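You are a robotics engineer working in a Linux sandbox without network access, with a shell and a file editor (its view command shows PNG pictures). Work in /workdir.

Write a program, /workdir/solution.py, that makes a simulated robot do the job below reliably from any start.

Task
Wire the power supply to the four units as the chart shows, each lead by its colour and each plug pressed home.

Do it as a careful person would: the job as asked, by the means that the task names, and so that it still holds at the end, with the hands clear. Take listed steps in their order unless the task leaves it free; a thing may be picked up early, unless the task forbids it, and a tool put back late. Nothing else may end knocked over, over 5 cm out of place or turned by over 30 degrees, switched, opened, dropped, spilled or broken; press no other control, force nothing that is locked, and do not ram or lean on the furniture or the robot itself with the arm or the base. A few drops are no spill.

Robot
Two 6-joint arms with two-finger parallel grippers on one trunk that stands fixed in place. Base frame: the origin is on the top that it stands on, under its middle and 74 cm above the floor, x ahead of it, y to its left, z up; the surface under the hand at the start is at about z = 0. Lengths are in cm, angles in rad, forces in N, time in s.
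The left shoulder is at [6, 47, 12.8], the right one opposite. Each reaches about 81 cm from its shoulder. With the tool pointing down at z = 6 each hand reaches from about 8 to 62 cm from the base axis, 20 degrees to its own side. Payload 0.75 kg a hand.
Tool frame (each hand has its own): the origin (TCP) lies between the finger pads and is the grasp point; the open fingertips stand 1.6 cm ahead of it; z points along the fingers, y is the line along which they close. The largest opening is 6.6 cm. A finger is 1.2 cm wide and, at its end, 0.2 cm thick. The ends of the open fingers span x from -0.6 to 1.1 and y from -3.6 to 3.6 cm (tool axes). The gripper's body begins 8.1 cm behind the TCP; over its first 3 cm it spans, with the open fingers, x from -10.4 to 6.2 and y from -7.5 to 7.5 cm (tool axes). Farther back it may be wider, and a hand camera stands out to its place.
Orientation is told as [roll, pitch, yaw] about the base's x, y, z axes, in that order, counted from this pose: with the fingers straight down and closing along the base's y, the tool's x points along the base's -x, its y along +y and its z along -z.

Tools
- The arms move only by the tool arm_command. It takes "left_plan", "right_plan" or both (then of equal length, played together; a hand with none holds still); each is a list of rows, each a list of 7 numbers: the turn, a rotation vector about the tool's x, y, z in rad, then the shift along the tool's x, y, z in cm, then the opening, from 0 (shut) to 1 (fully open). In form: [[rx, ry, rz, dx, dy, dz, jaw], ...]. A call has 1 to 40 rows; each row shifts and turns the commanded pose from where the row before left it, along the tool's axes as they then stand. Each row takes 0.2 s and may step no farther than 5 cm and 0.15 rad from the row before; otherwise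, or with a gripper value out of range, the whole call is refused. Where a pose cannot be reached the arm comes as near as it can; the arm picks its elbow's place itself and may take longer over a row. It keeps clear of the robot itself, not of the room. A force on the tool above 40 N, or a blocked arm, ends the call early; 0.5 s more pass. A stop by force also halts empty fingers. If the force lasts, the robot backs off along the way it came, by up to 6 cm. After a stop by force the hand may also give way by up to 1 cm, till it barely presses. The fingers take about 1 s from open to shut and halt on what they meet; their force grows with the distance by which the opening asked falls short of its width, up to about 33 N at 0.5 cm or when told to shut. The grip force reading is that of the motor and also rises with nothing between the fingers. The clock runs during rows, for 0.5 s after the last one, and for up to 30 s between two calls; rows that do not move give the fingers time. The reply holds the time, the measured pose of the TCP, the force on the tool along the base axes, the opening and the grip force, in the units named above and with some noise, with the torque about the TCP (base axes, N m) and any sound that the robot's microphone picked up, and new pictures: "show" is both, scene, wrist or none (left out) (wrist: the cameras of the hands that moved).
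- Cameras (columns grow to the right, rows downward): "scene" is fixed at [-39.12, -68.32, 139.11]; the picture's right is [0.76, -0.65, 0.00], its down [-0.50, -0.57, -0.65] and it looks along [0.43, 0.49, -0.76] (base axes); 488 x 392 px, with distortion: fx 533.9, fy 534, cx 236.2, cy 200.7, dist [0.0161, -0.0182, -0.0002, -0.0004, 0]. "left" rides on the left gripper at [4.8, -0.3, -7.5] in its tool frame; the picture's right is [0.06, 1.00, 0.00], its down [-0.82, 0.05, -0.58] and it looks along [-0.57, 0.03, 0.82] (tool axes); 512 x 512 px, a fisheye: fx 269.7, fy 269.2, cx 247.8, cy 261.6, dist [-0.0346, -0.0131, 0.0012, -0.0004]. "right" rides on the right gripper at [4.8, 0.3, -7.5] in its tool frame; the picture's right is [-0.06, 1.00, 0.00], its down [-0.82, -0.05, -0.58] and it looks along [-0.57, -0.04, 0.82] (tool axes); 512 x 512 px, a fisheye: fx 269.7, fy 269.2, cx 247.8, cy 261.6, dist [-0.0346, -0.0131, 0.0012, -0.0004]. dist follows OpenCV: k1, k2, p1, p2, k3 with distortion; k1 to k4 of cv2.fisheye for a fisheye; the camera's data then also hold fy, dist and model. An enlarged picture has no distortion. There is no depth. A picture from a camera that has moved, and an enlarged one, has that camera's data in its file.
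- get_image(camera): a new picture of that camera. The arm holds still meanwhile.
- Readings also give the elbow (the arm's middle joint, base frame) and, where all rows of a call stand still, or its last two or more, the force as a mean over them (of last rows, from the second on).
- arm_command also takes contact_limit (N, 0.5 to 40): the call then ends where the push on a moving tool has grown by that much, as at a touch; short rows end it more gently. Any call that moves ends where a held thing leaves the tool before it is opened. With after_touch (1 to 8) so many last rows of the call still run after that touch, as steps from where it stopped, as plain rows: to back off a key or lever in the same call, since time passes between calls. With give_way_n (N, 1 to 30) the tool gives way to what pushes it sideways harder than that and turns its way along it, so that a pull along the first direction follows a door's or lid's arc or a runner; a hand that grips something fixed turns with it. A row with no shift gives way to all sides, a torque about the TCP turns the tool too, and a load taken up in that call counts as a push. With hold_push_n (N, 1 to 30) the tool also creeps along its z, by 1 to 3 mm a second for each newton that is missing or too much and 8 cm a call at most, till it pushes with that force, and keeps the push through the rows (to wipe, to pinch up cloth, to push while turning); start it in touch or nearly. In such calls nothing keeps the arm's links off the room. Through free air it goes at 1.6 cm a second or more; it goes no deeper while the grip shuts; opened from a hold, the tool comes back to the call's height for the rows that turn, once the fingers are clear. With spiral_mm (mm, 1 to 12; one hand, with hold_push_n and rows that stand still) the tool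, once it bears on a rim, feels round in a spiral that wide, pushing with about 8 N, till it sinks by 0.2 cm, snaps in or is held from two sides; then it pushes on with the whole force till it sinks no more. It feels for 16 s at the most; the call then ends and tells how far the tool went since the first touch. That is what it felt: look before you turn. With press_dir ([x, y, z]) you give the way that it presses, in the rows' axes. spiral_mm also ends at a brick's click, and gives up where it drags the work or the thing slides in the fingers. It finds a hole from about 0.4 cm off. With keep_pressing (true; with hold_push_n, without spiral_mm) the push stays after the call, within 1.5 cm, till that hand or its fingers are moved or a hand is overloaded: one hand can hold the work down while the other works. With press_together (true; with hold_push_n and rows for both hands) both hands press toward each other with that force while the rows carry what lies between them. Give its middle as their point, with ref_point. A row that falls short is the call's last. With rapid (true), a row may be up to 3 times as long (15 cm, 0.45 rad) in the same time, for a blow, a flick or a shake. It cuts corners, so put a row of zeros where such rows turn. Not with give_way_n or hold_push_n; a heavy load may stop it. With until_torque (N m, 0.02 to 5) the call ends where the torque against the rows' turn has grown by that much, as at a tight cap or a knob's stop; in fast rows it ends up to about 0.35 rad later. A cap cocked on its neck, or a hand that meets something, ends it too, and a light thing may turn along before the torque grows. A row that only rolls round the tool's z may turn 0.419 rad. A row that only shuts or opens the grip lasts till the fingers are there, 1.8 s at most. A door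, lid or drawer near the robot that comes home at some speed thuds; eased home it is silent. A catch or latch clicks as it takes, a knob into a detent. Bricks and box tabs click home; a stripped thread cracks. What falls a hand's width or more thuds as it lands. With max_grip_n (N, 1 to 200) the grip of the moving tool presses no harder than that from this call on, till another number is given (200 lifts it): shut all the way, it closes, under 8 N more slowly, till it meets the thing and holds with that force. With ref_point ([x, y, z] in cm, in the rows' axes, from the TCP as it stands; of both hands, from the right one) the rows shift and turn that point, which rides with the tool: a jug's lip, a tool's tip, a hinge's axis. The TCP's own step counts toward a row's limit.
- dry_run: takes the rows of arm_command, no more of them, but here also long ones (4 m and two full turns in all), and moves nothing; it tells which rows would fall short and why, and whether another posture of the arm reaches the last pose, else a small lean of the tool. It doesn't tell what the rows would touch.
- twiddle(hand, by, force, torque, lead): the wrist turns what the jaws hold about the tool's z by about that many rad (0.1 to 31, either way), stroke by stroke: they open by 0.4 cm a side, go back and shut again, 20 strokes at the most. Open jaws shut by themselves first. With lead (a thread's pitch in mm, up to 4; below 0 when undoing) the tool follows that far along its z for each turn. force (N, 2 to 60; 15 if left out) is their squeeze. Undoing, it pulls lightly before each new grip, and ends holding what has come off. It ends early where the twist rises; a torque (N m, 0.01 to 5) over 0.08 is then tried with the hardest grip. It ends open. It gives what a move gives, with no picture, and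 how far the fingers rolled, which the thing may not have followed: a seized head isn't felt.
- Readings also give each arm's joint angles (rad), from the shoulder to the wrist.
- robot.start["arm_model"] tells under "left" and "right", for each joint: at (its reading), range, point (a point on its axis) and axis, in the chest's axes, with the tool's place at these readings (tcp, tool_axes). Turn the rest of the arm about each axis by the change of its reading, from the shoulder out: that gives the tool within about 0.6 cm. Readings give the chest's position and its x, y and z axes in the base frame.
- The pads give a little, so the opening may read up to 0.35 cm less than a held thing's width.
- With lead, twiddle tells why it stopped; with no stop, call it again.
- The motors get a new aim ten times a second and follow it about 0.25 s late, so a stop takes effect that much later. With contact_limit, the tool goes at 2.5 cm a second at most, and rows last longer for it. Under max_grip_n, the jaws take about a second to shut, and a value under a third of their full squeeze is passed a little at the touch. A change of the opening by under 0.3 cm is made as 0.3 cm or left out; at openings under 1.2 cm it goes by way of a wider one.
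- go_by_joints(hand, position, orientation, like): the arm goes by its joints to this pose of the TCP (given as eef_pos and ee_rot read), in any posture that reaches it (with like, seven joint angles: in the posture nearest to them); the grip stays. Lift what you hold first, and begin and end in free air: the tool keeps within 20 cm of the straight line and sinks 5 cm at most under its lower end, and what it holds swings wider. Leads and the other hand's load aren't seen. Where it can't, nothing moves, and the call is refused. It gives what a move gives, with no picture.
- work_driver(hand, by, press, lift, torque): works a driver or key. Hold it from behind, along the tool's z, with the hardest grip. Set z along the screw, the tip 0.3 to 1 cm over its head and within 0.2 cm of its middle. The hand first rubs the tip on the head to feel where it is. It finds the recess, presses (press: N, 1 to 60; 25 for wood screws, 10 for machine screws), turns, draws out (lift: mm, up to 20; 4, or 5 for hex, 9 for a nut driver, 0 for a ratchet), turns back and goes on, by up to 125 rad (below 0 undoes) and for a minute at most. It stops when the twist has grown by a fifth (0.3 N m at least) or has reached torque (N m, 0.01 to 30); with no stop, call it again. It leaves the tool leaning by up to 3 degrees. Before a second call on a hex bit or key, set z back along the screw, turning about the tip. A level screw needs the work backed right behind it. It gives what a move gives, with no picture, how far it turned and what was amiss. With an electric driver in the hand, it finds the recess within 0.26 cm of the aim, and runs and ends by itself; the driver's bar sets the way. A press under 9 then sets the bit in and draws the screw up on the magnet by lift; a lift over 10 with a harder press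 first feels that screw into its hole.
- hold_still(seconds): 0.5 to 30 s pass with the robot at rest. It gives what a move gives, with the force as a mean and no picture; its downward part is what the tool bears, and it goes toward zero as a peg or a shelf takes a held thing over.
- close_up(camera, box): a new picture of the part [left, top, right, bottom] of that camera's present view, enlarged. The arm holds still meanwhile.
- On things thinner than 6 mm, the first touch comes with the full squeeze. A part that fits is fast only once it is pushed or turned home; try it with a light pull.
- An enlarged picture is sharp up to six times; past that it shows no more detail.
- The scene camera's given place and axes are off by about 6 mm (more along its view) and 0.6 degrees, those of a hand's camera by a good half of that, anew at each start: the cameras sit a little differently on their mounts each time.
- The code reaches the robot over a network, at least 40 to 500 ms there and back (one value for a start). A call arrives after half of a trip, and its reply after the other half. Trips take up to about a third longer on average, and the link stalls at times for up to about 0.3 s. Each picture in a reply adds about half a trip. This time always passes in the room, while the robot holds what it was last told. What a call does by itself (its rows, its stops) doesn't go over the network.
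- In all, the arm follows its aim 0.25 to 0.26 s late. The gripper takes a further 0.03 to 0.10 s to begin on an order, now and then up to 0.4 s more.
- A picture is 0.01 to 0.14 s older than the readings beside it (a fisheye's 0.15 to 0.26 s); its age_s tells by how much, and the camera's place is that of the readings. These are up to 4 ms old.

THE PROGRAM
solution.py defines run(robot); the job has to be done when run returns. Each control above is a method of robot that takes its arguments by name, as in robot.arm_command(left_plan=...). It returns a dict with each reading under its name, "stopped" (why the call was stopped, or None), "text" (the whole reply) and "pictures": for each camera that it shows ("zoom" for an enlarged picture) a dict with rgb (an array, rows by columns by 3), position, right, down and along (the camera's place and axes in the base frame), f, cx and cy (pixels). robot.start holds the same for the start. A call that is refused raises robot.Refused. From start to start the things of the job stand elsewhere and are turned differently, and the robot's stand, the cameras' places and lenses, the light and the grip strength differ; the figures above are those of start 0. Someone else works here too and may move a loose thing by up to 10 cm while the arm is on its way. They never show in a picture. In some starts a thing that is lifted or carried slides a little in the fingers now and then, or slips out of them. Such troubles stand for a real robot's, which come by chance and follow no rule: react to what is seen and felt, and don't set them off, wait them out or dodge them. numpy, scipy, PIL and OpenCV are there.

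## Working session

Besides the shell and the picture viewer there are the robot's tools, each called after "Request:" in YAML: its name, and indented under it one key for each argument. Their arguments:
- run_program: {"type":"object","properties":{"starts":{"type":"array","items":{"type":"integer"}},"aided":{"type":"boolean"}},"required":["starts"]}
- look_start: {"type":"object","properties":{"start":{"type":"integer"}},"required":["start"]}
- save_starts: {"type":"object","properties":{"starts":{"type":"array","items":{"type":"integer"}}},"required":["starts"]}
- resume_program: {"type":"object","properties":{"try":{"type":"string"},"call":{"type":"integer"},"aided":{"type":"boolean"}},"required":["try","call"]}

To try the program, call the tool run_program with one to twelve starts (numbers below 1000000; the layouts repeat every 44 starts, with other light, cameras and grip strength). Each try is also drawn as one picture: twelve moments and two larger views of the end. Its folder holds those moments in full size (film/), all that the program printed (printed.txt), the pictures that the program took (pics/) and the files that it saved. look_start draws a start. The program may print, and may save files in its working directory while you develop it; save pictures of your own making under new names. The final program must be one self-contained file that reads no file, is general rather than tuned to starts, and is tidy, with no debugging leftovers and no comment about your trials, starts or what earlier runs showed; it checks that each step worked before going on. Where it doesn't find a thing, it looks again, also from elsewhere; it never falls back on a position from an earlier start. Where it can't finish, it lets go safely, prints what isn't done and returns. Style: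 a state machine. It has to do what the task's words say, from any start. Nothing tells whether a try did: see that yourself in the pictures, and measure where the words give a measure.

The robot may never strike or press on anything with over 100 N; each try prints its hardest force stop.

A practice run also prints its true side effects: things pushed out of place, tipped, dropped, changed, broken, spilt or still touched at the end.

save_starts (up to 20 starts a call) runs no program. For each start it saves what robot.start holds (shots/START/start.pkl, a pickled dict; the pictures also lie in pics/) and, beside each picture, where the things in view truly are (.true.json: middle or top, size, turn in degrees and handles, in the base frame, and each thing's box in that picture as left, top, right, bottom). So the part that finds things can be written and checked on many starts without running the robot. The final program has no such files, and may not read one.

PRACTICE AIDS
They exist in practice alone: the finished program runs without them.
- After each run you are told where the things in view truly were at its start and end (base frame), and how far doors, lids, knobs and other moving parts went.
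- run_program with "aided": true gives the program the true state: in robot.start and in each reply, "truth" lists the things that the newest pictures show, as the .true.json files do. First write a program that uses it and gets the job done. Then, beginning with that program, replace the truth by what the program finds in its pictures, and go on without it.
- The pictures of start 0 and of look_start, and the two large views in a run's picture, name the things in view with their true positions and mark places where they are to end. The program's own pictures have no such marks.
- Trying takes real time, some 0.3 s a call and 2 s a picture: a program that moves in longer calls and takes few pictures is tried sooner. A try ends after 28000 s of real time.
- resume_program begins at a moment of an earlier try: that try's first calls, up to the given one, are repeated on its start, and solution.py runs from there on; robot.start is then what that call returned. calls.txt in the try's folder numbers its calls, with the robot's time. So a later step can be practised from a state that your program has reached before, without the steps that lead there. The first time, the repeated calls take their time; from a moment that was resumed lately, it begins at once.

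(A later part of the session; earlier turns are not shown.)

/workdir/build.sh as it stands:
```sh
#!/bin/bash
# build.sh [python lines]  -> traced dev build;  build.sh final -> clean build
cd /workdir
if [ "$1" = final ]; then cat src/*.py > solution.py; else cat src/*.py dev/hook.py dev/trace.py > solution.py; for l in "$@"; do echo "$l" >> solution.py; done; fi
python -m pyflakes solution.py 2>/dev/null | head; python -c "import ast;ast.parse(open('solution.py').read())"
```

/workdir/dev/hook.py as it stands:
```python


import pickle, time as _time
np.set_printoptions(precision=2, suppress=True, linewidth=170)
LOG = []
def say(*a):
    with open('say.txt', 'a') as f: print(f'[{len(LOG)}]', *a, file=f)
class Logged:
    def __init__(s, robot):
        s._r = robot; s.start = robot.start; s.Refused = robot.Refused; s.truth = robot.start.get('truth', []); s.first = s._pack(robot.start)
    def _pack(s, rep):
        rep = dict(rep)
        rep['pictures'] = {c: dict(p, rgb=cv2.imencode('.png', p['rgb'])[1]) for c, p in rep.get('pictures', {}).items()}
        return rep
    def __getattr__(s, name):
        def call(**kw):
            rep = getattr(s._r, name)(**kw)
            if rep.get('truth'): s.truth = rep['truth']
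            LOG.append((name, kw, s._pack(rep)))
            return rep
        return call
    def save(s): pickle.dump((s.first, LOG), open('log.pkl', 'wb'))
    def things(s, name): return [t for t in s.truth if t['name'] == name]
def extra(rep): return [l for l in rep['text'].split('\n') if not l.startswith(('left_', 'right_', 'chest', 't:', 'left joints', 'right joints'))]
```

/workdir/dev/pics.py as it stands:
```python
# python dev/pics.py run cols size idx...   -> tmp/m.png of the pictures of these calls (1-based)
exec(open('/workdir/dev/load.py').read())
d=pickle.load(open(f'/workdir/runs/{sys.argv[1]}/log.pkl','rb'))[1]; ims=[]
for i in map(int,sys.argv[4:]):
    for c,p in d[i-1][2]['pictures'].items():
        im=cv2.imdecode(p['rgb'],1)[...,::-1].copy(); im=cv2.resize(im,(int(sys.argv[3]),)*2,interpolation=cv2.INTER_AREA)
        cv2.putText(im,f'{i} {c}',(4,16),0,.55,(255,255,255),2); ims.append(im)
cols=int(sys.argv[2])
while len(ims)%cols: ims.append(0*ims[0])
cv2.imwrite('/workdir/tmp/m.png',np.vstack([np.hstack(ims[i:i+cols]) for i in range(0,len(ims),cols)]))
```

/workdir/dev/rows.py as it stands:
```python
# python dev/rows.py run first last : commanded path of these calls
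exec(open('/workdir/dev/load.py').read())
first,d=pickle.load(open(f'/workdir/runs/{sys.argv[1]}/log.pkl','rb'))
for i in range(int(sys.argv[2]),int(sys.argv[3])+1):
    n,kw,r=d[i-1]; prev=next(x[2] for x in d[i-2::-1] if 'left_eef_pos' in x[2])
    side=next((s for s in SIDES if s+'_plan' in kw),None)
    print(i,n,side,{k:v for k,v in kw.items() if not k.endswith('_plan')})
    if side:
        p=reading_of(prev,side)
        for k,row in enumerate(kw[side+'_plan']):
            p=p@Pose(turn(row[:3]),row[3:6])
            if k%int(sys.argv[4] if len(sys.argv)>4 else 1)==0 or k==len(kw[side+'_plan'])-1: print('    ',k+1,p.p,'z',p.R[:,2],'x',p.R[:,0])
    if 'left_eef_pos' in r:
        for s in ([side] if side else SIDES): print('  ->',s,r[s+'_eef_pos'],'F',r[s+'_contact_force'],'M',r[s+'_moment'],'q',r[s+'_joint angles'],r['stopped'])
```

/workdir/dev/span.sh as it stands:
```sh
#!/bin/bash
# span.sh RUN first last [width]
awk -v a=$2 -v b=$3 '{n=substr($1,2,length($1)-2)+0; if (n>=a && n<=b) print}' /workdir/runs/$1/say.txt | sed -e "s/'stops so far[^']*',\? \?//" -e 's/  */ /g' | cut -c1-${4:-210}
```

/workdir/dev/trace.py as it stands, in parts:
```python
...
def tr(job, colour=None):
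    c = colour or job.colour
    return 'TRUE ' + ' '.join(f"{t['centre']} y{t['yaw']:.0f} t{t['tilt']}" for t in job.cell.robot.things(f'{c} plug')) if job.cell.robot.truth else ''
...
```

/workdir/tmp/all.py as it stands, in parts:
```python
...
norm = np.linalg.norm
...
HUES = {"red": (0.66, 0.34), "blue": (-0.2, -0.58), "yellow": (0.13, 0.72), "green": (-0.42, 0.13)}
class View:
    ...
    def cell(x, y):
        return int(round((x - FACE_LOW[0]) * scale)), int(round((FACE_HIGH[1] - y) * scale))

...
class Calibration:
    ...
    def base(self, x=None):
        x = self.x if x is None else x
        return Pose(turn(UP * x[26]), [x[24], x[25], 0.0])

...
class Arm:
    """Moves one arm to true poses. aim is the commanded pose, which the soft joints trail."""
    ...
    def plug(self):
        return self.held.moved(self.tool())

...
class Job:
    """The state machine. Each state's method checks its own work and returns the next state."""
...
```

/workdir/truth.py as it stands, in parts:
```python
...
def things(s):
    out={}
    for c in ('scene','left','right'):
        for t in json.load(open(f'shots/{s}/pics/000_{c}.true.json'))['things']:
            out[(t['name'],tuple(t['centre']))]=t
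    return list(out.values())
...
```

View /workdir/tmp/m.png

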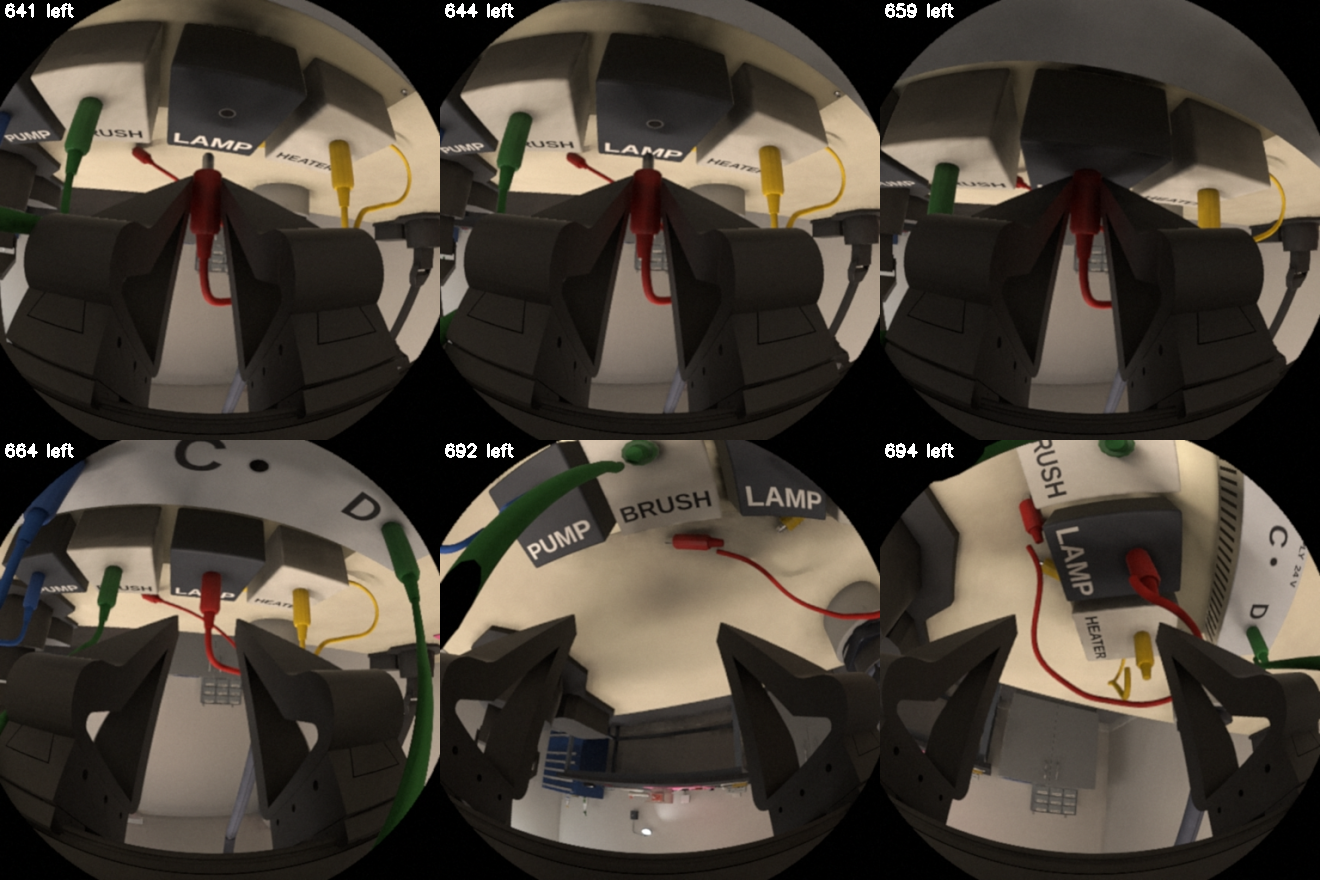

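```bash
cd /workdir && python dev/rows.py 022_start7 639 639 2; dev/span.sh 022_start3 143 180 200 | grep -v nudge; python dev/rows.py 022_start3 173 176 2; sed -n 1,61p src/45_cord.py | head -30
```

```text
639 arm_command left {}
     1 [16.88 18.99 23.49] z [ 0.12 -0.03 -0.99] x [ 0.92 -0.38  0.12]
     3 [18.3  18.08 19.46] z [-0.1   0.06 -0.99] x [ 0.95 -0.28 -0.11]
     5 [20.01 17.45 15.81] z [-0.31  0.08 -0.95] x [ 0.93 -0.15 -0.32]
     7 [22.05 17.06 12.55] z [-0.51  0.03 -0.86] x [ 0.86 -0.02 -0.52]
     9 [24.46 16.95  9.59] z [-0.67 -0.07 -0.74] x [ 0.73  0.09 -0.68]
     10 [25.12 16.97  8.87] z [-0.7  -0.11 -0.7 ] x [ 0.69  0.11 -0.71]
  -> left [24.9, 17.05, 8.57] F [-9.0, 7.0, -0.1] M [-0.02, -0.34, 0.09] q [0.702, 0.412, 0.0, 1.696, 0.564, 1.62, -2.433] None
[143] picked 1.14 [0.09 0.09 1.29] ax[ 0.82 -0. 0.58] s0.97
[143] == carry yellow t=245 wall=675
[147] landing [18.18 -5.81 0.64] ax[-0.87 -0.5 0. ] s0.00
[148] landed [([37.1, 12.5, 2.3], -90.0, 0)] TRUE [32.9, 2.6, 9.9] y15 t2 [22.1, -6.2, 1.1] y113 t65
[148] == insert yellow t=259 wall=741
[149] look left marks 5 tool [32.8 3.63 10.71] resid [ 0.05 -0.03 -0.03]
[150] held [0.12 0.02 1.26] ax[ 0.82 -0.01 0.57] s0.88 change 0.12 world [32.99 2.69 9.89] ax[ 0.02 0.01 -1. ] s0.88 tip [0.14 0.06 3.08] TRUE [32.9, 2.6, 9.8] y15 t2 [22.1, -6.2, 1.1] y113 t65
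[152] look left marks 6 tool [32.84 3.63 9.11] resid [-0.04 -0.04 -0.07]
[153] held [0.11 0.02 1.27] ax[ 0.82 -0.01 0.57] s0.93 change 0.01 world [33.03 2.67 8.3 ] ax[ 0. -0. -1.] s0.93 tip [0.14 0.02 1.46] TRUE [32.9, 2.6, 8.3] y15 t1 [22.1, -6.2, 1.1] y109 t65
[159] bear 13.0 [32.71 3.61 7.65]
[162] pecked 0.40
[162] == press yellow t=270 wall=798
[162] bear 23.0 [32.71 3.61 7.65]
[165] bear 26.9 [32.71 3.61 7.65]
[168] relax [] [32.7 3.73 6.26] [-1.8 1.1 0.2]
[169] look left marks 5 tool [32.7 3.72 6.26] resid [-0.01 0. 0.01]
[170] held [-0.44 0.03 1.11] ax[0.8 0. 0.6] s0.97 change 0.61 world [32.93 2.59 5.97] ax[ 0.01 -0.03 -1. ] s0.97 tip [ 0.04 -0.16 -0.9 ] TRUE [32.8, 2.6, 6.0] y16 t0 [22.3, -6.2, 1.0] y100 t76
[170] == release yellow t=278 wall=839
[171] relax [] [32.7 3.72 6.26] [-1.9 0.6 0.1]
[172] grip 2.6 2.57 [32.78 3.75 6.26]
[173] == inspect yellow t=283 wall=856
[174] look left marks 10 tool [31.12 8.96 10.01] resid [-0.03 0.01 0.03]
[175] seated HEATER [32.95 2.63 5.98] ax[-0.02 0.05 -1. ] s0.90 gap 0.03 dist 16 TRUE [32.8, 2.6, 6.0] y16 t0 [22.3, -6.2, 1.0] y100 t76
[175] == choose_lead yellow t=283 wall=862
[175] == find_plugs yellow t=283 wall=862
[176] !! SETBACK find_plugs the left arm was stopped ['stopped in row 4 (left hand): the force on the tool passed its limit at 40 N (the readings are from after the stop); the commanded pose is now th
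[176] == recover yellow t=285 wall=875
[176] == choose_lead yellow t=285 wall=875
[176] == find_plugs yellow t=285 wall=875
[180] look right marks 0 tool [ 18.13 -13.43 12.61] resid [ 0. 0. -0.]
173 arm_command left {}
     1 [32.65  4.93  6.99] z [ 0.15 -0.8  -0.58] x [-0.08  0.58 -0.81]
     3 [31.98  8.67 10.03] z [ 0.15 -0.8  -0.58] x [-0.08  0.58 -0.81]
     4 [31.82  9.6  10.79] z [ 0.15 -0.8  -0.58] x [-0.08  0.58 -0.81]
  -> left [31.15, 9.17, 9.98] F [7.4, -11.9, -7.6] M [-0.03, -0.03, 0.25] q [0.771, 0.11, 0.0, 2.196, 1.553, 0.501, -1.986] None
174 get_image None {'camera': 'left'}
175 close_up None {'camera': 'left', 'box': [212, 147, 308, 243]}
176 arm_command left {}
     1 [30.65  8.77 11.85] z [ 0.11 -0.79 -0.6 ] x [-0.07  0.6  -0.8 ]
     3 [30.57  9.68 18.59] z [ 0.13 -0.77 -0.62] x [-0.12  0.61 -0.78]
     5 [30.44 15.53 20.53] z [ 0.2  -0.66 -0.72] x [-0.35  0.64 -0.68]
     7 [30.33 21.37 22.45] z [ 0.23 -0.53 -0.82] x [-0.56  0.61 -0.56]
     9 [30.23 27.2  24.36] z [ 0.23 -0.38 -0.9 ] x [-0.75  0.52 -0.41]
     11 [30.15 33.04 26.28] z [ 0.17 -0.23 -0.96] x [-0.89  0.38 -0.25]
     13 [30.07 38.89 28.19] z [ 0.09 -0.08 -0.99] x [-0.97  0.2  -0.1 ]
     15 [30.02 43.27 29.63] z [-0.    0.01 -1.  ] x [-1.    0.04  0.  ]
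  -> left [28.31, 8.7, 12.66] F [0.3, -2.4, 0.7] M [-0.37, 0.52, -0.43] q [0.822, 0.035, 0.0, 2.122, 1.101, 0.574, -1.351] stopped in row 4 (left hand): the force on the tool passed its limit at 40 N (the readings are from after the stop); the commanded pose is now the measured one


# ---------------------------------------------------------------- cords

CORD_LENGTH = 27
BENDS = np.array([(0.0, 0.0)] + [(rad(bend), (k + ring / 2) * np.pi / 4)
                                 for ring, bend in enumerate((10, 22, 40)) for k in range(8)])


def cord_between(first, second):
    """The likely run of a cord from one plug to the other."""
    t = np.linspace(0, 1, 19)[:, None]
    a, b = first.at(RELIEF_END), second.at(RELIEF_END)
    for swell in np.arange(2.0, 20.0):
        run = (1 - t) ** 2 * (a * (1 + 2 * t) - 3 * t * swell * first.axis) \
            + t ** 2 * (b * (3 - 2 * t) - 3 * (1 - t) * swell * second.axis)
        if norm(np.diff(run, axis=0), axis=1).sum() > CORD_LENGTH:
            break
    return np.maximum(run, [-np.inf, -np.inf, CORD_RADIUS])


class CordTracer(PlugFinder):
    """Follows a cord through the views, a centimetre at a time, keeping the likeliest runs."""

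    def _misfits(self, points):
        """For each view, how badly the points fit its patches; a hidden point counts as half a miss."""
        misfits = []
        for view in self.views:
            depth = view.sample(view.colour_depth(self.colour), view.pixels(points), -9)
            miss = np.clip(0.1 - depth * norm(points - view.pose.p, axis=1) / view.focal[0], 0, None) ** 2
```

```bash
cd /workdir && dev/span.sh 022_start6 400 446 200 | grep -v -E "nudge|note|look"; python dev/rows.py 022_start6 437 441 1
```

```text
[400] seated D [39.16 10.47 5.77] ax[-0.05 0.07 -1. ] s0.64 gap -0.16 dist 25 TRUE [39.0, 10.5, 6.0] y-158 t2 [35.1, 6.0, 2.0] y-157 t45
[400] == choose_lead green t=579 wall=1710
[400] == find_plugs green t=579 wall=1710
[408] == make_plan green t=595 wall=1747
[408] plan right 64 cost 7.9 green [34.96 5.98 1.97] BRUSH 
[408] == pick green t=595 wall=1747
[411] loose [35.04 5.99 1.86] ax[-0.16 -0.63 -0.76] s0.97 inhand [-0.38 0.26 7.16] F -1.2 TRUE [39.0, 10.5, 6.0] y-158 t2 [35.1, 6.0, 2.0] y-157 t45
[413] loose [35.05 6.05 1.83] ax[-0.15 -0.62 -0.77] s0.97 inhand [ 0.51 -0.07 4.61] F 3.6 TRUE [39.0, 10.5, 6.0] y-158 t2 [35.1, 6.0, 2.0] y-157 t45
[418] loose [35.02 5.91 2.01] ax[-0.16 -0.68 -0.72] s0.97 inhand [ 0.03 -0.11 0.99] F 3.0 TRUE [39.0, 10.5, 6.0] y-158 t2 [35.1, 6.0, 2.0] y-157 t45
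[419] grip 0.0 1.15 [34.85 5.68 2.91]
[420] picked 1.15 [ 0.03 -0.11 0.99] ax[ 0.93 -0. 0.36] s0.97
[420] == carry green t=616 wall=1796
[421] == insert green t=621 wall=1833
[423] held [ 0.11 -0.01 0.97] ax[ 0.93 -0.01 0.36] s0.96 change 0.12 world [29.12 23.33 8.95] ax[-0. -0.02 -1. ] s0.96 tip [0.33 0.22 2.08] TRUE [39.0, 10.5, 6.0] y-158 t1 [29.1, 23.5, 8.9] y-175 t2
[426] held [ 0.11 -0.01 0.96] ax[ 0.93 -0.01 0.36] s0.96 change 0.00 world [28.75 23.04 7.5 ] ax[ 0. -0.01 -1. ] s0.96 tip [-0.03 -0.06 0.63] TRUE [39.0, 10.5, 6.0] y-158 t1 [28.7, 23.2, 7.4] y-174 t2
[430] bear 13.0 [28.22 22.43 7.32]
[432] pecked 0.32
[432] == press green t=632 wall=1920
[432] bear 23.0 [28.22 22.43 7.32]
[434] bear 27.2 [28.22 22.43 7.32]
[436] relax [] [28.4 22.61 6.32] [ -9.3 -29.7 14. ]
[438] held [-0.19 0. 0.94] ax[0.94 0.01 0.35] s0.90 change 0.30 world [29.02 23.33 6.15] ax[-0.01 -0.02 -1. ] s0.90 tip [ 0.21 0.21 -0.72] TRUE [39.0, 10.5, 6.0] y-158 t1 [28.9, 23.3, 6.0] y-173 t5
[438] == release green t=640 wall=1991
[439] !! SETBACK release the right arm was stopped ['stopped in row 1 (right hand): the force on the tool passed its limit at 40 N (the readings are from after the stop); the commanded pose is now the
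[439] == recover green t=642 wall=2006
[440] relax ["stopped in row 3 (right hand): the force on the tool changed by as much as was asked; the commanded pose now lies on the row's line, as far along as the tool got"] [28.41 22.76 6.33] [-1
[441] grip 2.6 2.63 [28.43 22.72 6.3 ]
[442] == choose_lead green t=646 wall=2034
[442] == inspect green t=646 wall=2034
437 get_image None {'camera': 'right'}
438 close_up None {'camera': 'right', 'box': [163, 161, 324, 323]}
439 arm_command right {}
     1 [29.43 22.27  5.84] z [ 0.62  0.67 -0.4 ] x [-0.31 -0.25 -0.92]
  -> right [29.3, 22.23, 5.93] F [-0.5, 3.4, -0.3] M [0.01, 0.12, 0.14] q [1.377, 1.005, 0.0, 0.908, -1.342, 0.517, 1.62] stopped in row 1 (right hand): the force on the tool passed its limit at 40 N (the readings are from after the stop); the commanded pose is now the measured one
440 arm_command right {'contact_limit': 0.5}
     1 [29.29 22.24  5.78] z [ 0.62  0.68 -0.39] x [-0.32 -0.24 -0.92]
     2 [29.28 22.24  5.63] z [ 0.62  0.68 -0.39] x [-0.32 -0.24 -0.92]
     3 [29.26 22.25  5.48] z [ 0.62  0.68 -0.39] x [-0.32 -0.24 -0.92]
     4 [29.25 22.25  5.33] z [ 0.62  0.68 -0.39] x [-0.32 -0.24 -0.92]
  -> right [29.3, 22.23, 5.93] F [-1.3, 0.4, -0.3] M [0.01, -0.09, 0.26] q [1.377, 1.004, 0.0, 0.908, -1.344, 0.517, 1.623] stopped in row 3 (right hand): the force on the tool changed by as much as was asked; the commanded pose now lies on the row's line, as far along as the tool got
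441 arm_command right {}
     1 [29.3  22.23  5.93] z [ 0.62  0.68 -0.39] x [-0.32 -0.24 -0.92]
  -> right [29.32, 22.19, 5.9] F [-1.9, -6.3, 1.4] M [0.02, 0.03, 0.24] q [1.377, 1.004, 0.0, 0.908, -1.34, 0.518, 1.613] None
```

```bash
cd /workdir && python dev/pics.py 022_start3 3 440 148 149 169 174 180 182; python dev/rows.py 022_start3 147 147 2;  python dev/rows.py 022_start3 177 178 3
```

```text
147 arm_command left {}
     1 [22.63  1.57 21.11] z [-0.17 -0.33 -0.93] x [ 0.41  0.83 -0.38]
     3 [25.77  2.32 17.52] z [-0.11 -0.51 -0.85] x [ 0.25  0.82 -0.52]
     5 [28.9   3.08 13.94] z [-0.01 -0.66 -0.75] x [ 0.1   0.75 -0.66]
     7 [32.01  3.88 10.35] z [ 0.11 -0.77 -0.63] x [-0.04  0.63 -0.77]
     8 [32.78  4.08  9.44] z [ 0.14 -0.79 -0.6 ] x [-0.07  0.6  -0.8 ]
  -> left [32.85, 3.85, 10.71] F [0.9, -0.6, 4.3] M [-0.06, 0.11, -0.31] q [0.85, 0.223, 0.0, 2.011, 1.511, 0.429, -1.894] None
177 go_by_joints None {'hand': 'left', 'position': [28.31, 8.7, 12.66], 'like': [0.823750144981056, 0.03351251066244565, 0.0, 2.122881399126795, 1.102619696692635, 0.5731662375154407, -1.3502985836828652], 'orientation': [-0.21599999999999997, -0.8169999999999997, -1.2390000000000003]}
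  -> left [28.31, 8.75, 12.41] F [0.9, -1.5, 1.5] M [-0.12, -0.04, 0.13] q [0.824, 0.038, 0.0, 2.124, 1.1, 0.572, -1.351] None
  -> right [29.73, -43.99, 29.48] F [-0.5, 0.3, -1.4] M [-0.07, -0.27, -0.06] q [0.089, -0.365, 0.0, 1.717, 0.047, 1.803, 0.087] None
178 arm_command left {}
     1 [28.31  8.75 14.31] z [ 0.02 -0.74 -0.67] x [-0.22  0.65 -0.72]
     4 [28.72 17.66 18.61] z [ 0.12 -0.59 -0.8 ] x [-0.52  0.65 -0.56]
     7 [29.17 26.92 22.57] z [ 0.15 -0.38 -0.91] x [-0.78  0.52 -0.35]
     10 [29.65 36.18 26.53] z [ 0.1  -0.17 -0.98] x [-0.95  0.28 -0.15]
     13 [30.07 43.91 29.83] z [ 0. -0. -1.] x [-1.    0.03 -0.  ]
  -> left [29.86, 43.88, 29.5] F [-6.0, 0.3, -8.3] M [-0.11, -0.3, -0.04] q [0.124, -0.365, 0.0, 1.716, 0.009, 1.796, 0.094] None
```

View /workdir/tmp/m.png

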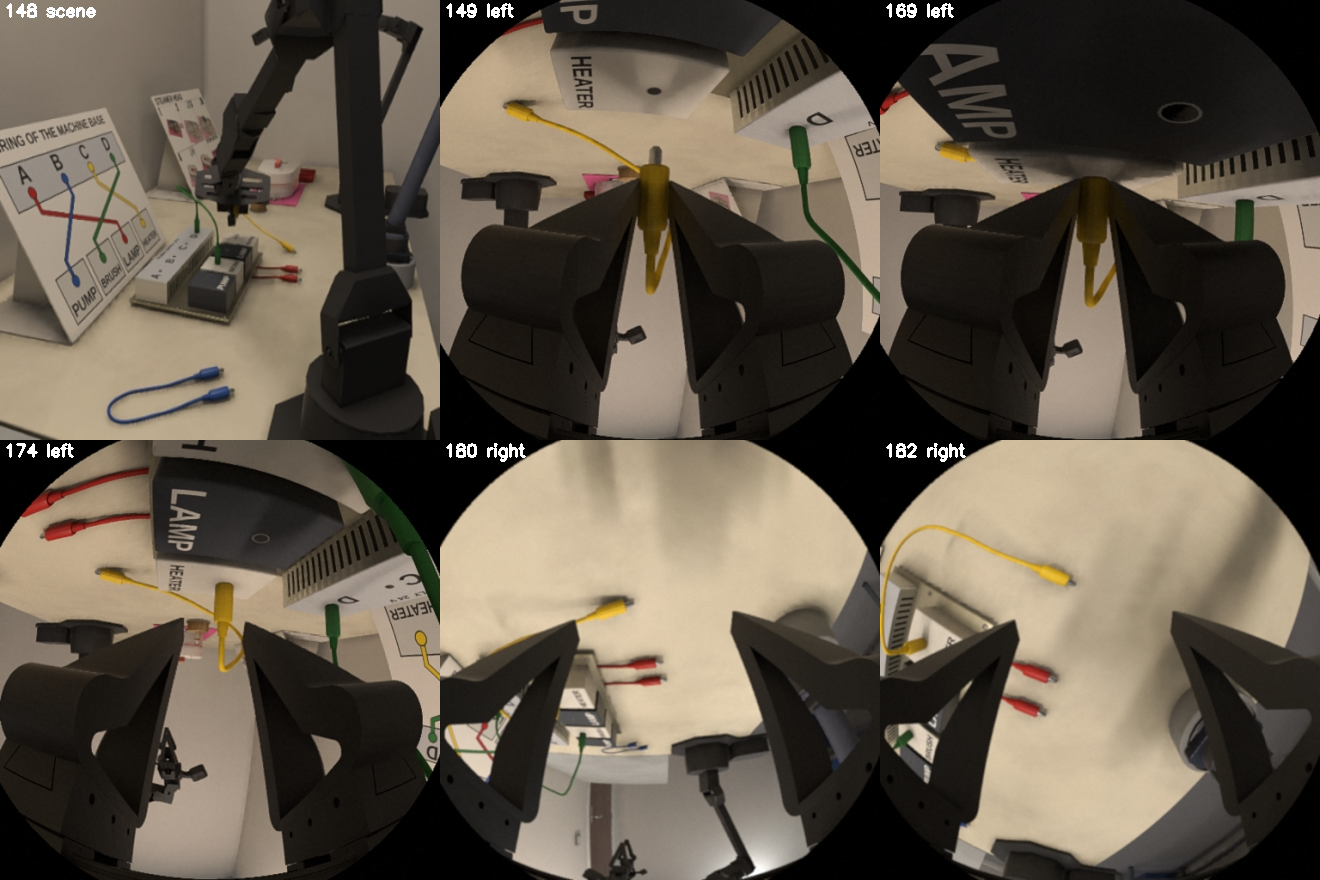

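```bash
cd /workdir && cat > dev/brief.sh <<'EOF'
#!/bin/bash
# brief trace of a run
grep -E "plan (left|right)|SETBACK|landing|landed|== regrip|== verify|Error|Trace|raised|base (up|down)|snaps|snag" /workdir/runs/$1/say.txt | sed -e "s/'stops so far[^']*',\? \?//" -e "s/snaps.*wall/wall/" -e 's/  */ /g' -e 's/hand out of reach, approached as far as the arm can//' -e 's/(the readings are from after the stop); the commanded pose is now the//' -e 's/landed \[([^)]*)\]/landed/' | cut -c1-${2:-150}
EOF
dev/brief.sh 022_start8; echo; dev/brief.sh 022_start10
```

```text
[38] plan left -90 cost 7.6 yellow [ 8.28 25.45 0.67] [22.03 47.12 0.64] LIFT right [ 9.9 -7.9 5. ]
[69] raised [0.48 0.05 1.64] [-7.8, -26.5, -16.5] 5.59
[70] base up [([26.0, 13.4, 3.1], -83.0, 5)] TRUE [8.9, 29.6, 0.7] y73 t90 [8.2, 25.7, 4.1] y75 t90
[82] base down [([25.7, 13.4, 2.3], -83.0, 0)] TRUE [18.4, 53.5, 0.7] y49 t90 [18.9, 46.1, 0.6] y175 t90
[90] plan left 52 cost 7.3 yellow [18.41 53.6 0.65] HEATER 
[95] !! SETBACK pick the left arm was stopped ["left : row 2 (row 2: the arm would meet the robot's body; short by 0.7 cm and 0.0 rad)"]
[103] plan left 52 cost 7.3 yellow [18.36 53.69 0.66] HEATER 
[108] !! SETBACK pick the left arm was stopped ["left : row 2 (row 2: the arm would meet the robot's body; short by 0.8 cm and 0.017 rad)"]
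[116] plan left 52 cost 14.2 yellow [18.88 46.32 0.58] HEATER 
[122] !! SETBACK pick the left arm was stopped ["left : row 1 (row 1: the arm would meet the robot's body; short by 0.3 cm and 0.0 rad)"]
[130] plan left 52 cost 7.7 yellow [18.34 53.68 0.59] HEATER 
[135] !! SETBACK pick the left arm was stopped ["left : row 2 (row 2: the arm would meet the robot's body; short by 1.0 cm and 0.017 rad)"]
[143] plan left 52 cost 13.6 yellow [18.87 46.37 0.69] HEATER 
[165] !! SETBACK pick the left arm was stopped ['stopped in row 1 (left hand): the force on the tool passed its limit at 43 N  measured one']
[173] plan left -70 cost 33.0 yellow [18.38 46.61 0.59] [24.66 34.75 0.64] 
[189] !! SETBACK pick the left arm was stopped ['stopped in row 1 (left hand): the force on the tool passed its limit at 44 N  measured one']
[203] plan left 90 cost 6.9 yellow [18.38 46.65 0.65] [24.7 34.69 0.64] overhang 3.3 
[204] !! SETBACK pinch_cord the left arm was stopped ["left : row 15 (row 15: the arm would meet the robot's body; short by 1.6 cm and 0.0 rad)", ]
[242] plan left -70 cost 33.7 blue [29.3 45.93 0.65] [20.97 34.73 0.64] 
[270] !! SETBACK pick the left arm was stopped ['stopped in row 1 (left hand): the force on the tool passed its limit at 40 N  measured one']
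[284] plan left 70 cost 6.9 yellow [18.37 46.63 0.66] [24.7 34.68 0.64] overhang 3.3 
[289] !! SETBACK pinch_cord the left arm was stopped ["left : row 1 (row 1: the arm would meet the robot's body; short by 1.4 cm and 0.0 rad)", ]
[303] plan left -90 cost 6.8 blue [29.3 45.95 0.51] [21. 34.85 0.64] overhang 3.3 
[321] plan left 52 cost 5.7 blue [21.01 34.08 0.6 ] B 
[336] landing [27.64 34.21 0.64] ax[-0.17 0.98 0. ] s0.00
[337] landed TRUE [30.5, 17.3, 9.3] y147 t1 [25.8, 33.9, 0.9] y-19 t78
[363] plan left 52 cost 2.0 blue [26.12 34.54 0.9 ] PUMP 
[405] plan right 52 cost 7.0 green [ 18.48 -15.7 0.7 ] D 
[420] landing [ 29.22 -12.42 0.64] ax[-0.17 -0.98 0. ] s0.00
[421] landed TRUE [35.0, -0.9, 1.4] y27 t57 [31.7, 4.2, 9.8] y77 t3
[451] plan right -105 cost 28.8 green [35.34 -0.63 1.28] [ 27.52 -13.04 0.64] 
[475] plan left 52 cost 3.9 green [ 28.14 -10.06 1.3 ] BRUSH 
[516] plan left 58 cost 8.7 red [10.38 -3.93 0.66] LAMP 
[532] landing [25.01 -6.94 0.64] ax[ 0.17 -0.98 0. ] s0.00
[533] landed TRUE [22.0, 9.7, 9.2] y60 t7 [23.5, -7.1, 1.1] y164 t65
[563] plan left 58 cost 4.5 red [23.57 -6.81 1.12] A 
[578] !! SETBACK insert the red plug has turned too far in the fingers []
[590] plan left 52 cost 2.7 red [12.77 15.73 3.41] A 
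[592] !! SETBACK pick the red plug lies too close to something []
[599] plan left -70 cost 29.5 red [15.01 13.45 1.28] [ 4.74 19.83 0.64] 
[623] plan left 64 cost 4.7 red [11.3 14.51 0.88] A 
[671] plan left 90 cost 7.2 yellow [17.89 47.07 0.69] [24.47 35.22 0.64] overhang 6.3 
[677] !! SETBACK pinch_cord the left arm was stopped ["left : row 1 (row 1: the arm would meet the robot's body; short by 0.4 cm and 0.0 rad)", ]
[692] plan left -70 cost 6.1 yellow [17.9 47.02 0.62] [24.46 35.26 0.64] overhang 3.3 
[696] !! SETBACK pinch_cord the left arm was stopped ["left : row 1 (row 1: the arm would meet the robot's body; short by 1.0 cm and 0.0 rad)", ]
[711] plan left -90 cost 7.4 yellow [17.91 46.97 0.65] [24.47 35.22 0.64] overhang 7.3 
[718] !! SETBACK pinch_cord the left arm was stopped ['stopped in row 1 (left hand): the force on the tool passed its limit at 40 N  measured one']
[732] plan left 70 cost 6.5 yellow [17.59 53.46 0.58] [36.42 48.6 0.64] overhang 3.3 
[750] plan left 64 cost 10.0 yellow [23.24 46. 0.6 ] HEATER 
[765] landing [ 19.83 -13.46 0.64] ax[-0.17 -0.98 0. ] s0.00
[766] landed TRUE [16.5, -11.6, 0.7] y171 t89 [23.0, 3.2, 9.3] y52 t3
[789] == regrip yellow t=1369 wall=4207
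[821] plan right 58 cost 8.5 yellow [ 16.98 -12.45 0.88] C 
[882] plan left 44 cost 8.1 yellow [31. 8.69 5.21] C 
[884] !! SETBACK pick the yellow plug lies too close to something []
[891] plan left 105 cost 31.4 yellow [29.73 10.44 5.49] [ 8.71 17.42 0.64] 
[900] !! SETBACK pick the yellow plug lies too close to something []
[903] wall 4840

[38] plan right 90 cost 3.6 red [16.38 -2.04 0.66] [ 8.03 -12.92 0.64] LIFT left [-9.9 -7.9 5. ]
[67] raised [0.66 0.09 1.65] [-3.2, 2.4, -22.5] 5.59
[68] base up [([34.2, 13.8, 3.1], -91.0, 4)] TRUE [14.7, 1.7, 0.7] y110 t90 [16.1, -2.9, 3.0] y111 t91
[80] base down [([34.0, 13.9, 2.3], -91.0, 0)] TRUE [11.9, 2.5, 0.7] y64 t90 [8.1, -13.2, 0.7] y137 t90
[84] plan left 52 cost 7.2 red [11.85 2.72 0.43] LAMP 
[100] landing [14.89 19.24 0.64] ax[-0.87 0.5 0. ] s0.00
[101] landed TRUE [29.5, 10.7, 9.7] y-62 t4 [19.4, 20.1, 1.4] y-13 t57
[130] plan left 58 cost 2.9 red [19.22 19.97 1.11] A 
[166] == regrip red t=238 wall=704
[196] plan left 52 cost 6.5 yellow [29.78 35.92 0.67] HEATER 
[212] landing [14.89 12.79 0.64] ax[-0.87 0.5 0. ] s0.00
[213] landed TRUE [29.7, 4.2, 9.7] y-69 t2 [14.5, 11.6, 1.3] y43 t61
[240] plan left 44 cost 3.0 yellow [14.51 11.65 1.11] C 
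[255] !! SETBACK pick the yellow plug lies too close to something []
[262] plan left 52 cost 3.1 yellow [15.09 11.32 0.85] C 
[297] == regrip yellow t=374 wall=1301
[330] plan right 52 cost 7.8 green [ 24.77 -10.1 0.82] D 
[345] landing [26.03 -6.83 0.64] ax[-0.77 -0.64 0. ] s0.00
[346] landed TRUE [39.0, 3.6, 9.8] y-156 t3 [36.8, 5.8, 6.5] y-125 t37
[368] == regrip green t=460 wall=1650
[468] !! SETBACK find_plugs no loose green plug is to be seen []
[539] !! SETBACK find_plugs no loose green plug is to be seen []
[606] !! SETBACK find_plugs no loose green plug is to be seen []
[674] !! SETBACK find_plugs no loose green plug is to be seen []
[722] plan left 58 cost 12.7 green [36.91 1.57 5.09] BRUSH 
[728] !! SETBACK pick the green plug is not where it was []
[733] !! SETBACK recover the left arm was stopped ['left : row 1 (row 1: the arm is stretched; short by 0.6 cm and 0.0 rad)']
[738] plan left 52 cost 6.3 blue [17.93 34.56 0.76] PUMP 
[753] landing [38.44 38.77 0.64] ax[0.5 0.87 0. ] s0.00
[754] landed TRUE [39.3, 39.0, 1.4] y-12 t58 [29.9, 23.9, 9.4] y119 t2
[782] plan left 44 cost 4.2 blue [39.12 39.01 1. ] B 
[829] plan right 52 cost 9.2 green [38.03 -0.87 1.37] BRUSH 
[838] !! SETBACK pick the green plug lies too close to something []
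[845] plan right 52 cost 9.9 green [38.01 -0.78 1.17] BRUSH 
[899] !! SETBACK insert the green plug has turned too far in the fingers []
[901] wall 4313
```

```bash
cd /workdir && cat > dev/landings.py <<'EOF'
import re,glob,sys,numpy as np
np.set_printoptions(precision=1,suppress=True)
f=lambda s:np.array([float(x) for x in re.findall(r'-?\d+\.?\d*',s)])
rows=[]
for path in sorted(glob.glob(f'/workdir/runs/{sys.argv[1]}_*/say.txt')):
    for l in open(path):
        if ' plan left' in l or ' plan right' in l: w=l.split(); plan=(w[2],w[3],w[6],l.split(']')[2].strip())
        if ' landing ' in l: spot=f(l.split('landing')[1].split('ax')[0])
        if ' landed ' in l:
            t=[(f(a),int(y),int(tt)) for a,y,tt in re.findall(r'(\[[^\]]*\]) y(-?\d+) t(\d+)',l.split('TRUE')[1])]
            if len(t)<2: continue
            t.sort(key=lambda x:x[0][2]); tw,held=t
            a=spot[:2]-held[0][:2]; b=tw[0][:2]-held[0][:2]; h=lambda v:np.degrees(np.arctan2(v[1],v[0]))
            rows.append((plan[3],f"{path.split('/')[3][9:]:>3} {l.split()[0]:6} {plan[0]:5} {plan[1]} {plan[3]:7} bearing {h(a):5.0f} -> {h(b):5.0f} ({(h(b)-h(a)+180)%360-180:4.0f}) reach {np.linalg.norm(b):4.1f} tilt {tw[2]} z {tw[0][2]}"))
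for _,r in sorted(rows): print(r)
EOF
python dev/landings.py 022
```

```text
 16 [535]  left  44 A       bearing    89 ->   131 (  41) reach  6.9 tilt 39 z 1.9
  8 [337]  left  52 B       bearing   100 ->   106 (   6) reach 17.3 tilt 78 z 0.9
  0 [185]  right 58 BRUSH   bearing  -159 ->  -126 (  33) reach 14.5 tilt 69 z 5.8
  0 [317]  left  52 BRUSH   bearing  -160 ->  -131 (  29) reach 16.5 tilt 12 z 2.3
  7 [354]  left  52 BRUSH   bearing  -161 ->  -150 (  11) reach 14.1 tilt 65 z 1.1
  9 [350]  left  52 BRUSH   bearing    91 ->    69 ( -22) reach 11.6 tilt 52 z 1.6
  1 [310]  right 52 D       bearing  -137 ->  -156 ( -19) reach 15.0 tilt 56 z 1.4
  3 [63]   right 52 D       bearing  -140 ->  -153 ( -13) reach 14.1 tilt 48 z 1.7
  4 [230]  right 58 D       bearing  -139 ->  -152 ( -13) reach 12.7 tilt 48 z 1.7
  6 [375]  right 58 D       bearing  -142 ->  -133 (   9) reach  6.0 tilt 42 z 1.8
  8 [421]  right 52 D       bearing   -98 ->   -57 (  41) reach  6.1 tilt 57 z 1.4
 10 [346]  right 52 D       bearing  -141 ->   135 ( -84) reach  3.1 tilt 37 z 6.5
 13 [204]  right 52 D       bearing  -100 ->   -93 (   6) reach 13.4 tilt 58 z 1.4
 15 [222]  right 52 D       bearing  -148 ->  -162 ( -14) reach 15.6 tilt 48 z 1.6
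 16 [368]  right 52 D       bearing  -149 ->  -175 ( -27) reach 15.5 tilt 60 z 1.3
  0 [107]  left  52 HEATER  bearing   150 ->  -179 (  31) reach  7.3 tilt 52 z 1.5
  1 [61]   left  52 HEATER  bearing   151 ->   154 (   3) reach 15.1 tilt 59 z 1.3
  3 [148]  left  52 HEATER  bearing  -150 ->  -141 (   9) reach 13.9 tilt 65 z 1.1
  4 [60]   left  52 HEATER  bearing  -149 ->  -147 (   2) reach 18.2 tilt 65 z 1.1
  6 [51]   left  52 HEATER  bearing   152 ->   150 (  -2) reach 15.4 tilt 59 z 1.3
  7 [230]  left  52 HEATER  bearing   152 ->   177 (  25) reach  9.5 tilt 65 z 1.1
  8 [766]  left  64 HEATER  bearing  -101 ->  -114 ( -13) reach 16.2 tilt 89 z 0.7
  9 [49]   left  52 HEATER  bearing   140 ->   173 (  32) reach  7.7 tilt 58 z 1.4
 10 [213]  left  52 HEATER  bearing   150 ->   154 (   4) reach 16.9 tilt 61 z 1.3
 13 [417]  left  58 HEATER  bearing   161 ->   171 (  10) reach 13.6 tilt 61 z 1.3
 15 [51]   left  52 HEATER  bearing   139 ->   147 (   9) reach 14.0 tilt 62 z 1.2
 16 [107]  right 64 HEATER  bearing   150 ->   157 (   7) reach  2.3 tilt 30 z 7.7
 16 [59]   left  64 HEATER  bearing   160 ->  -165 (  35) reach  6.1 tilt 56 z 1.4
  0 [712]  left  52 LAMP    bearing   170 ->   169 (  -1) reach 18.9 tilt 62 z 1.2
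  1 [393]  right 52 LAMP    bearing   -69 ->   -53 (  16) reach 13.3 tilt 44 z 1.7
  3 [449]  left  52 LAMP    bearing   169 ->   174 (   5) reach 17.5 tilt 50 z 1.6
  4 [550]  right 52 LAMP    bearing   -80 ->   -66 (  14) reach 12.0 tilt 44 z 1.8
  6 [491]  left  58 LAMP    bearing   -81 ->   -81 (  -0) reach 21.6 tilt 77 z 0.9
  7 [640]  left  52 LAMP    bearing   162 ->   160 (  -1) reach 15.1 tilt 57 z 1.4
  8 [533]  left  58 LAMP    bearing   -80 ->   -85 (  -5) reach 16.9 tilt 65 z 1.1
  9 [585]  right 52 LAMP    bearing   169 ->   148 ( -21) reach  9.7 tilt 44 z 1.7
 10 [101]  left  52 LAMP    bearing   150 ->   137 ( -13) reach 13.8 tilt 57 z 1.4
 15 [307]  right 52 LAMP    bearing   -98 ->   -93 (   6) reach 12.9 tilt 40 z 1.8
 16 [490]  right 58 LAMP    bearing   170 ->   166 (  -4) reach 13.4 tilt 65 z 1.1
  0 [493]  left  52 PUMP    bearing    60 ->    62 (   2) reach 17.3 tilt 59 z 1.3
  1 [150]  left  64 PUMP    bearing    68 ->    92 (  24) reach 10.9 tilt 85 z 0.8
  3 [319]  left  52 PUMP    bearing   100 ->    55 ( -45) reach  5.4 tilt 48 z 1.6
  4 [151]  left  64 PUMP    bearing    99 ->    97 (  -2) reach 14.1 tilt 56 z 1.4
  6 [328]  left  58 PUMP    bearing    60 ->    61 (   1) reach 16.7 tilt 53 z 1.5
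  7 [112]  left  52 PUMP    bearing    62 ->    39 ( -23) reach 10.3 tilt 44 z 1.8
  9 [168]  left  58 PUMP    bearing    51 ->    52 (   1) reach 18.3 tilt 53 z 1.5
 10 [754]  left  52 PUMP    bearing    60 ->    58 (  -2) reach 17.8 tilt 58 z 1.4
 13 [532]  left  52 PUMP    bearing    59 ->    32 ( -27) reach  8.9 tilt 43 z 1.8
 15 [139]  left  58 PUMP    bearing    49 ->    53 (   4) reach 17.8 tilt 51 z 1.6
 16 [217]  left  52 PUMP    bearing    60 ->    41 ( -19) reach 12.5 tilt 51 z 1.6
```

```bash
cd /workdir && cat > dev/x_land.py <<'EOF'
# experiment: peek during carry
_cmd = Arm._command; PEEK = []
def _split(arm, rows, **o):
    if not PEEK: return _cmd(arm, rows, **o)
    for i in range(0, len(rows), 2):
        _cmd(arm, rows[i:i + 2], **o); j = PEEK[0]; j.cell.robot.get_image(camera='scene')
        say('   step', arm.plug().centre, 'cord', -arm.plug().axis, tr(j), [t['centre'] for t in j.cell.robot.things(j.colour + ' lead')])
    say('   --')
Arm._command = _split
_carry = Job.carry
def carry(j):
    PEEK.append(j); _carry(j); raise Halt
Job.carry = carry
_choose = Job.choose_lead
def choose(j):
    r = _choose(j); x = round(j.cell.robot.start['left_eef_pos'][0], 2); b = j.calibration.base().p
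    for (bx, by), c in FIRST.items():
        if abs(b[0] - bx) < .9 and abs(b[1] - by) < .9: j.colour = c
    j.unhooked = set(HUES)
    return r
Job.choose_lead = choose
FIRST = {(33.2, 20.0): 'green', (33.9, 13.8): 'green', (37.1, 12.5): 'blue', (38.7, 7.4): 'blue'}
EOF
./build.sh "$(cat dev/x_land.py)"
```

```text
(no output)
```

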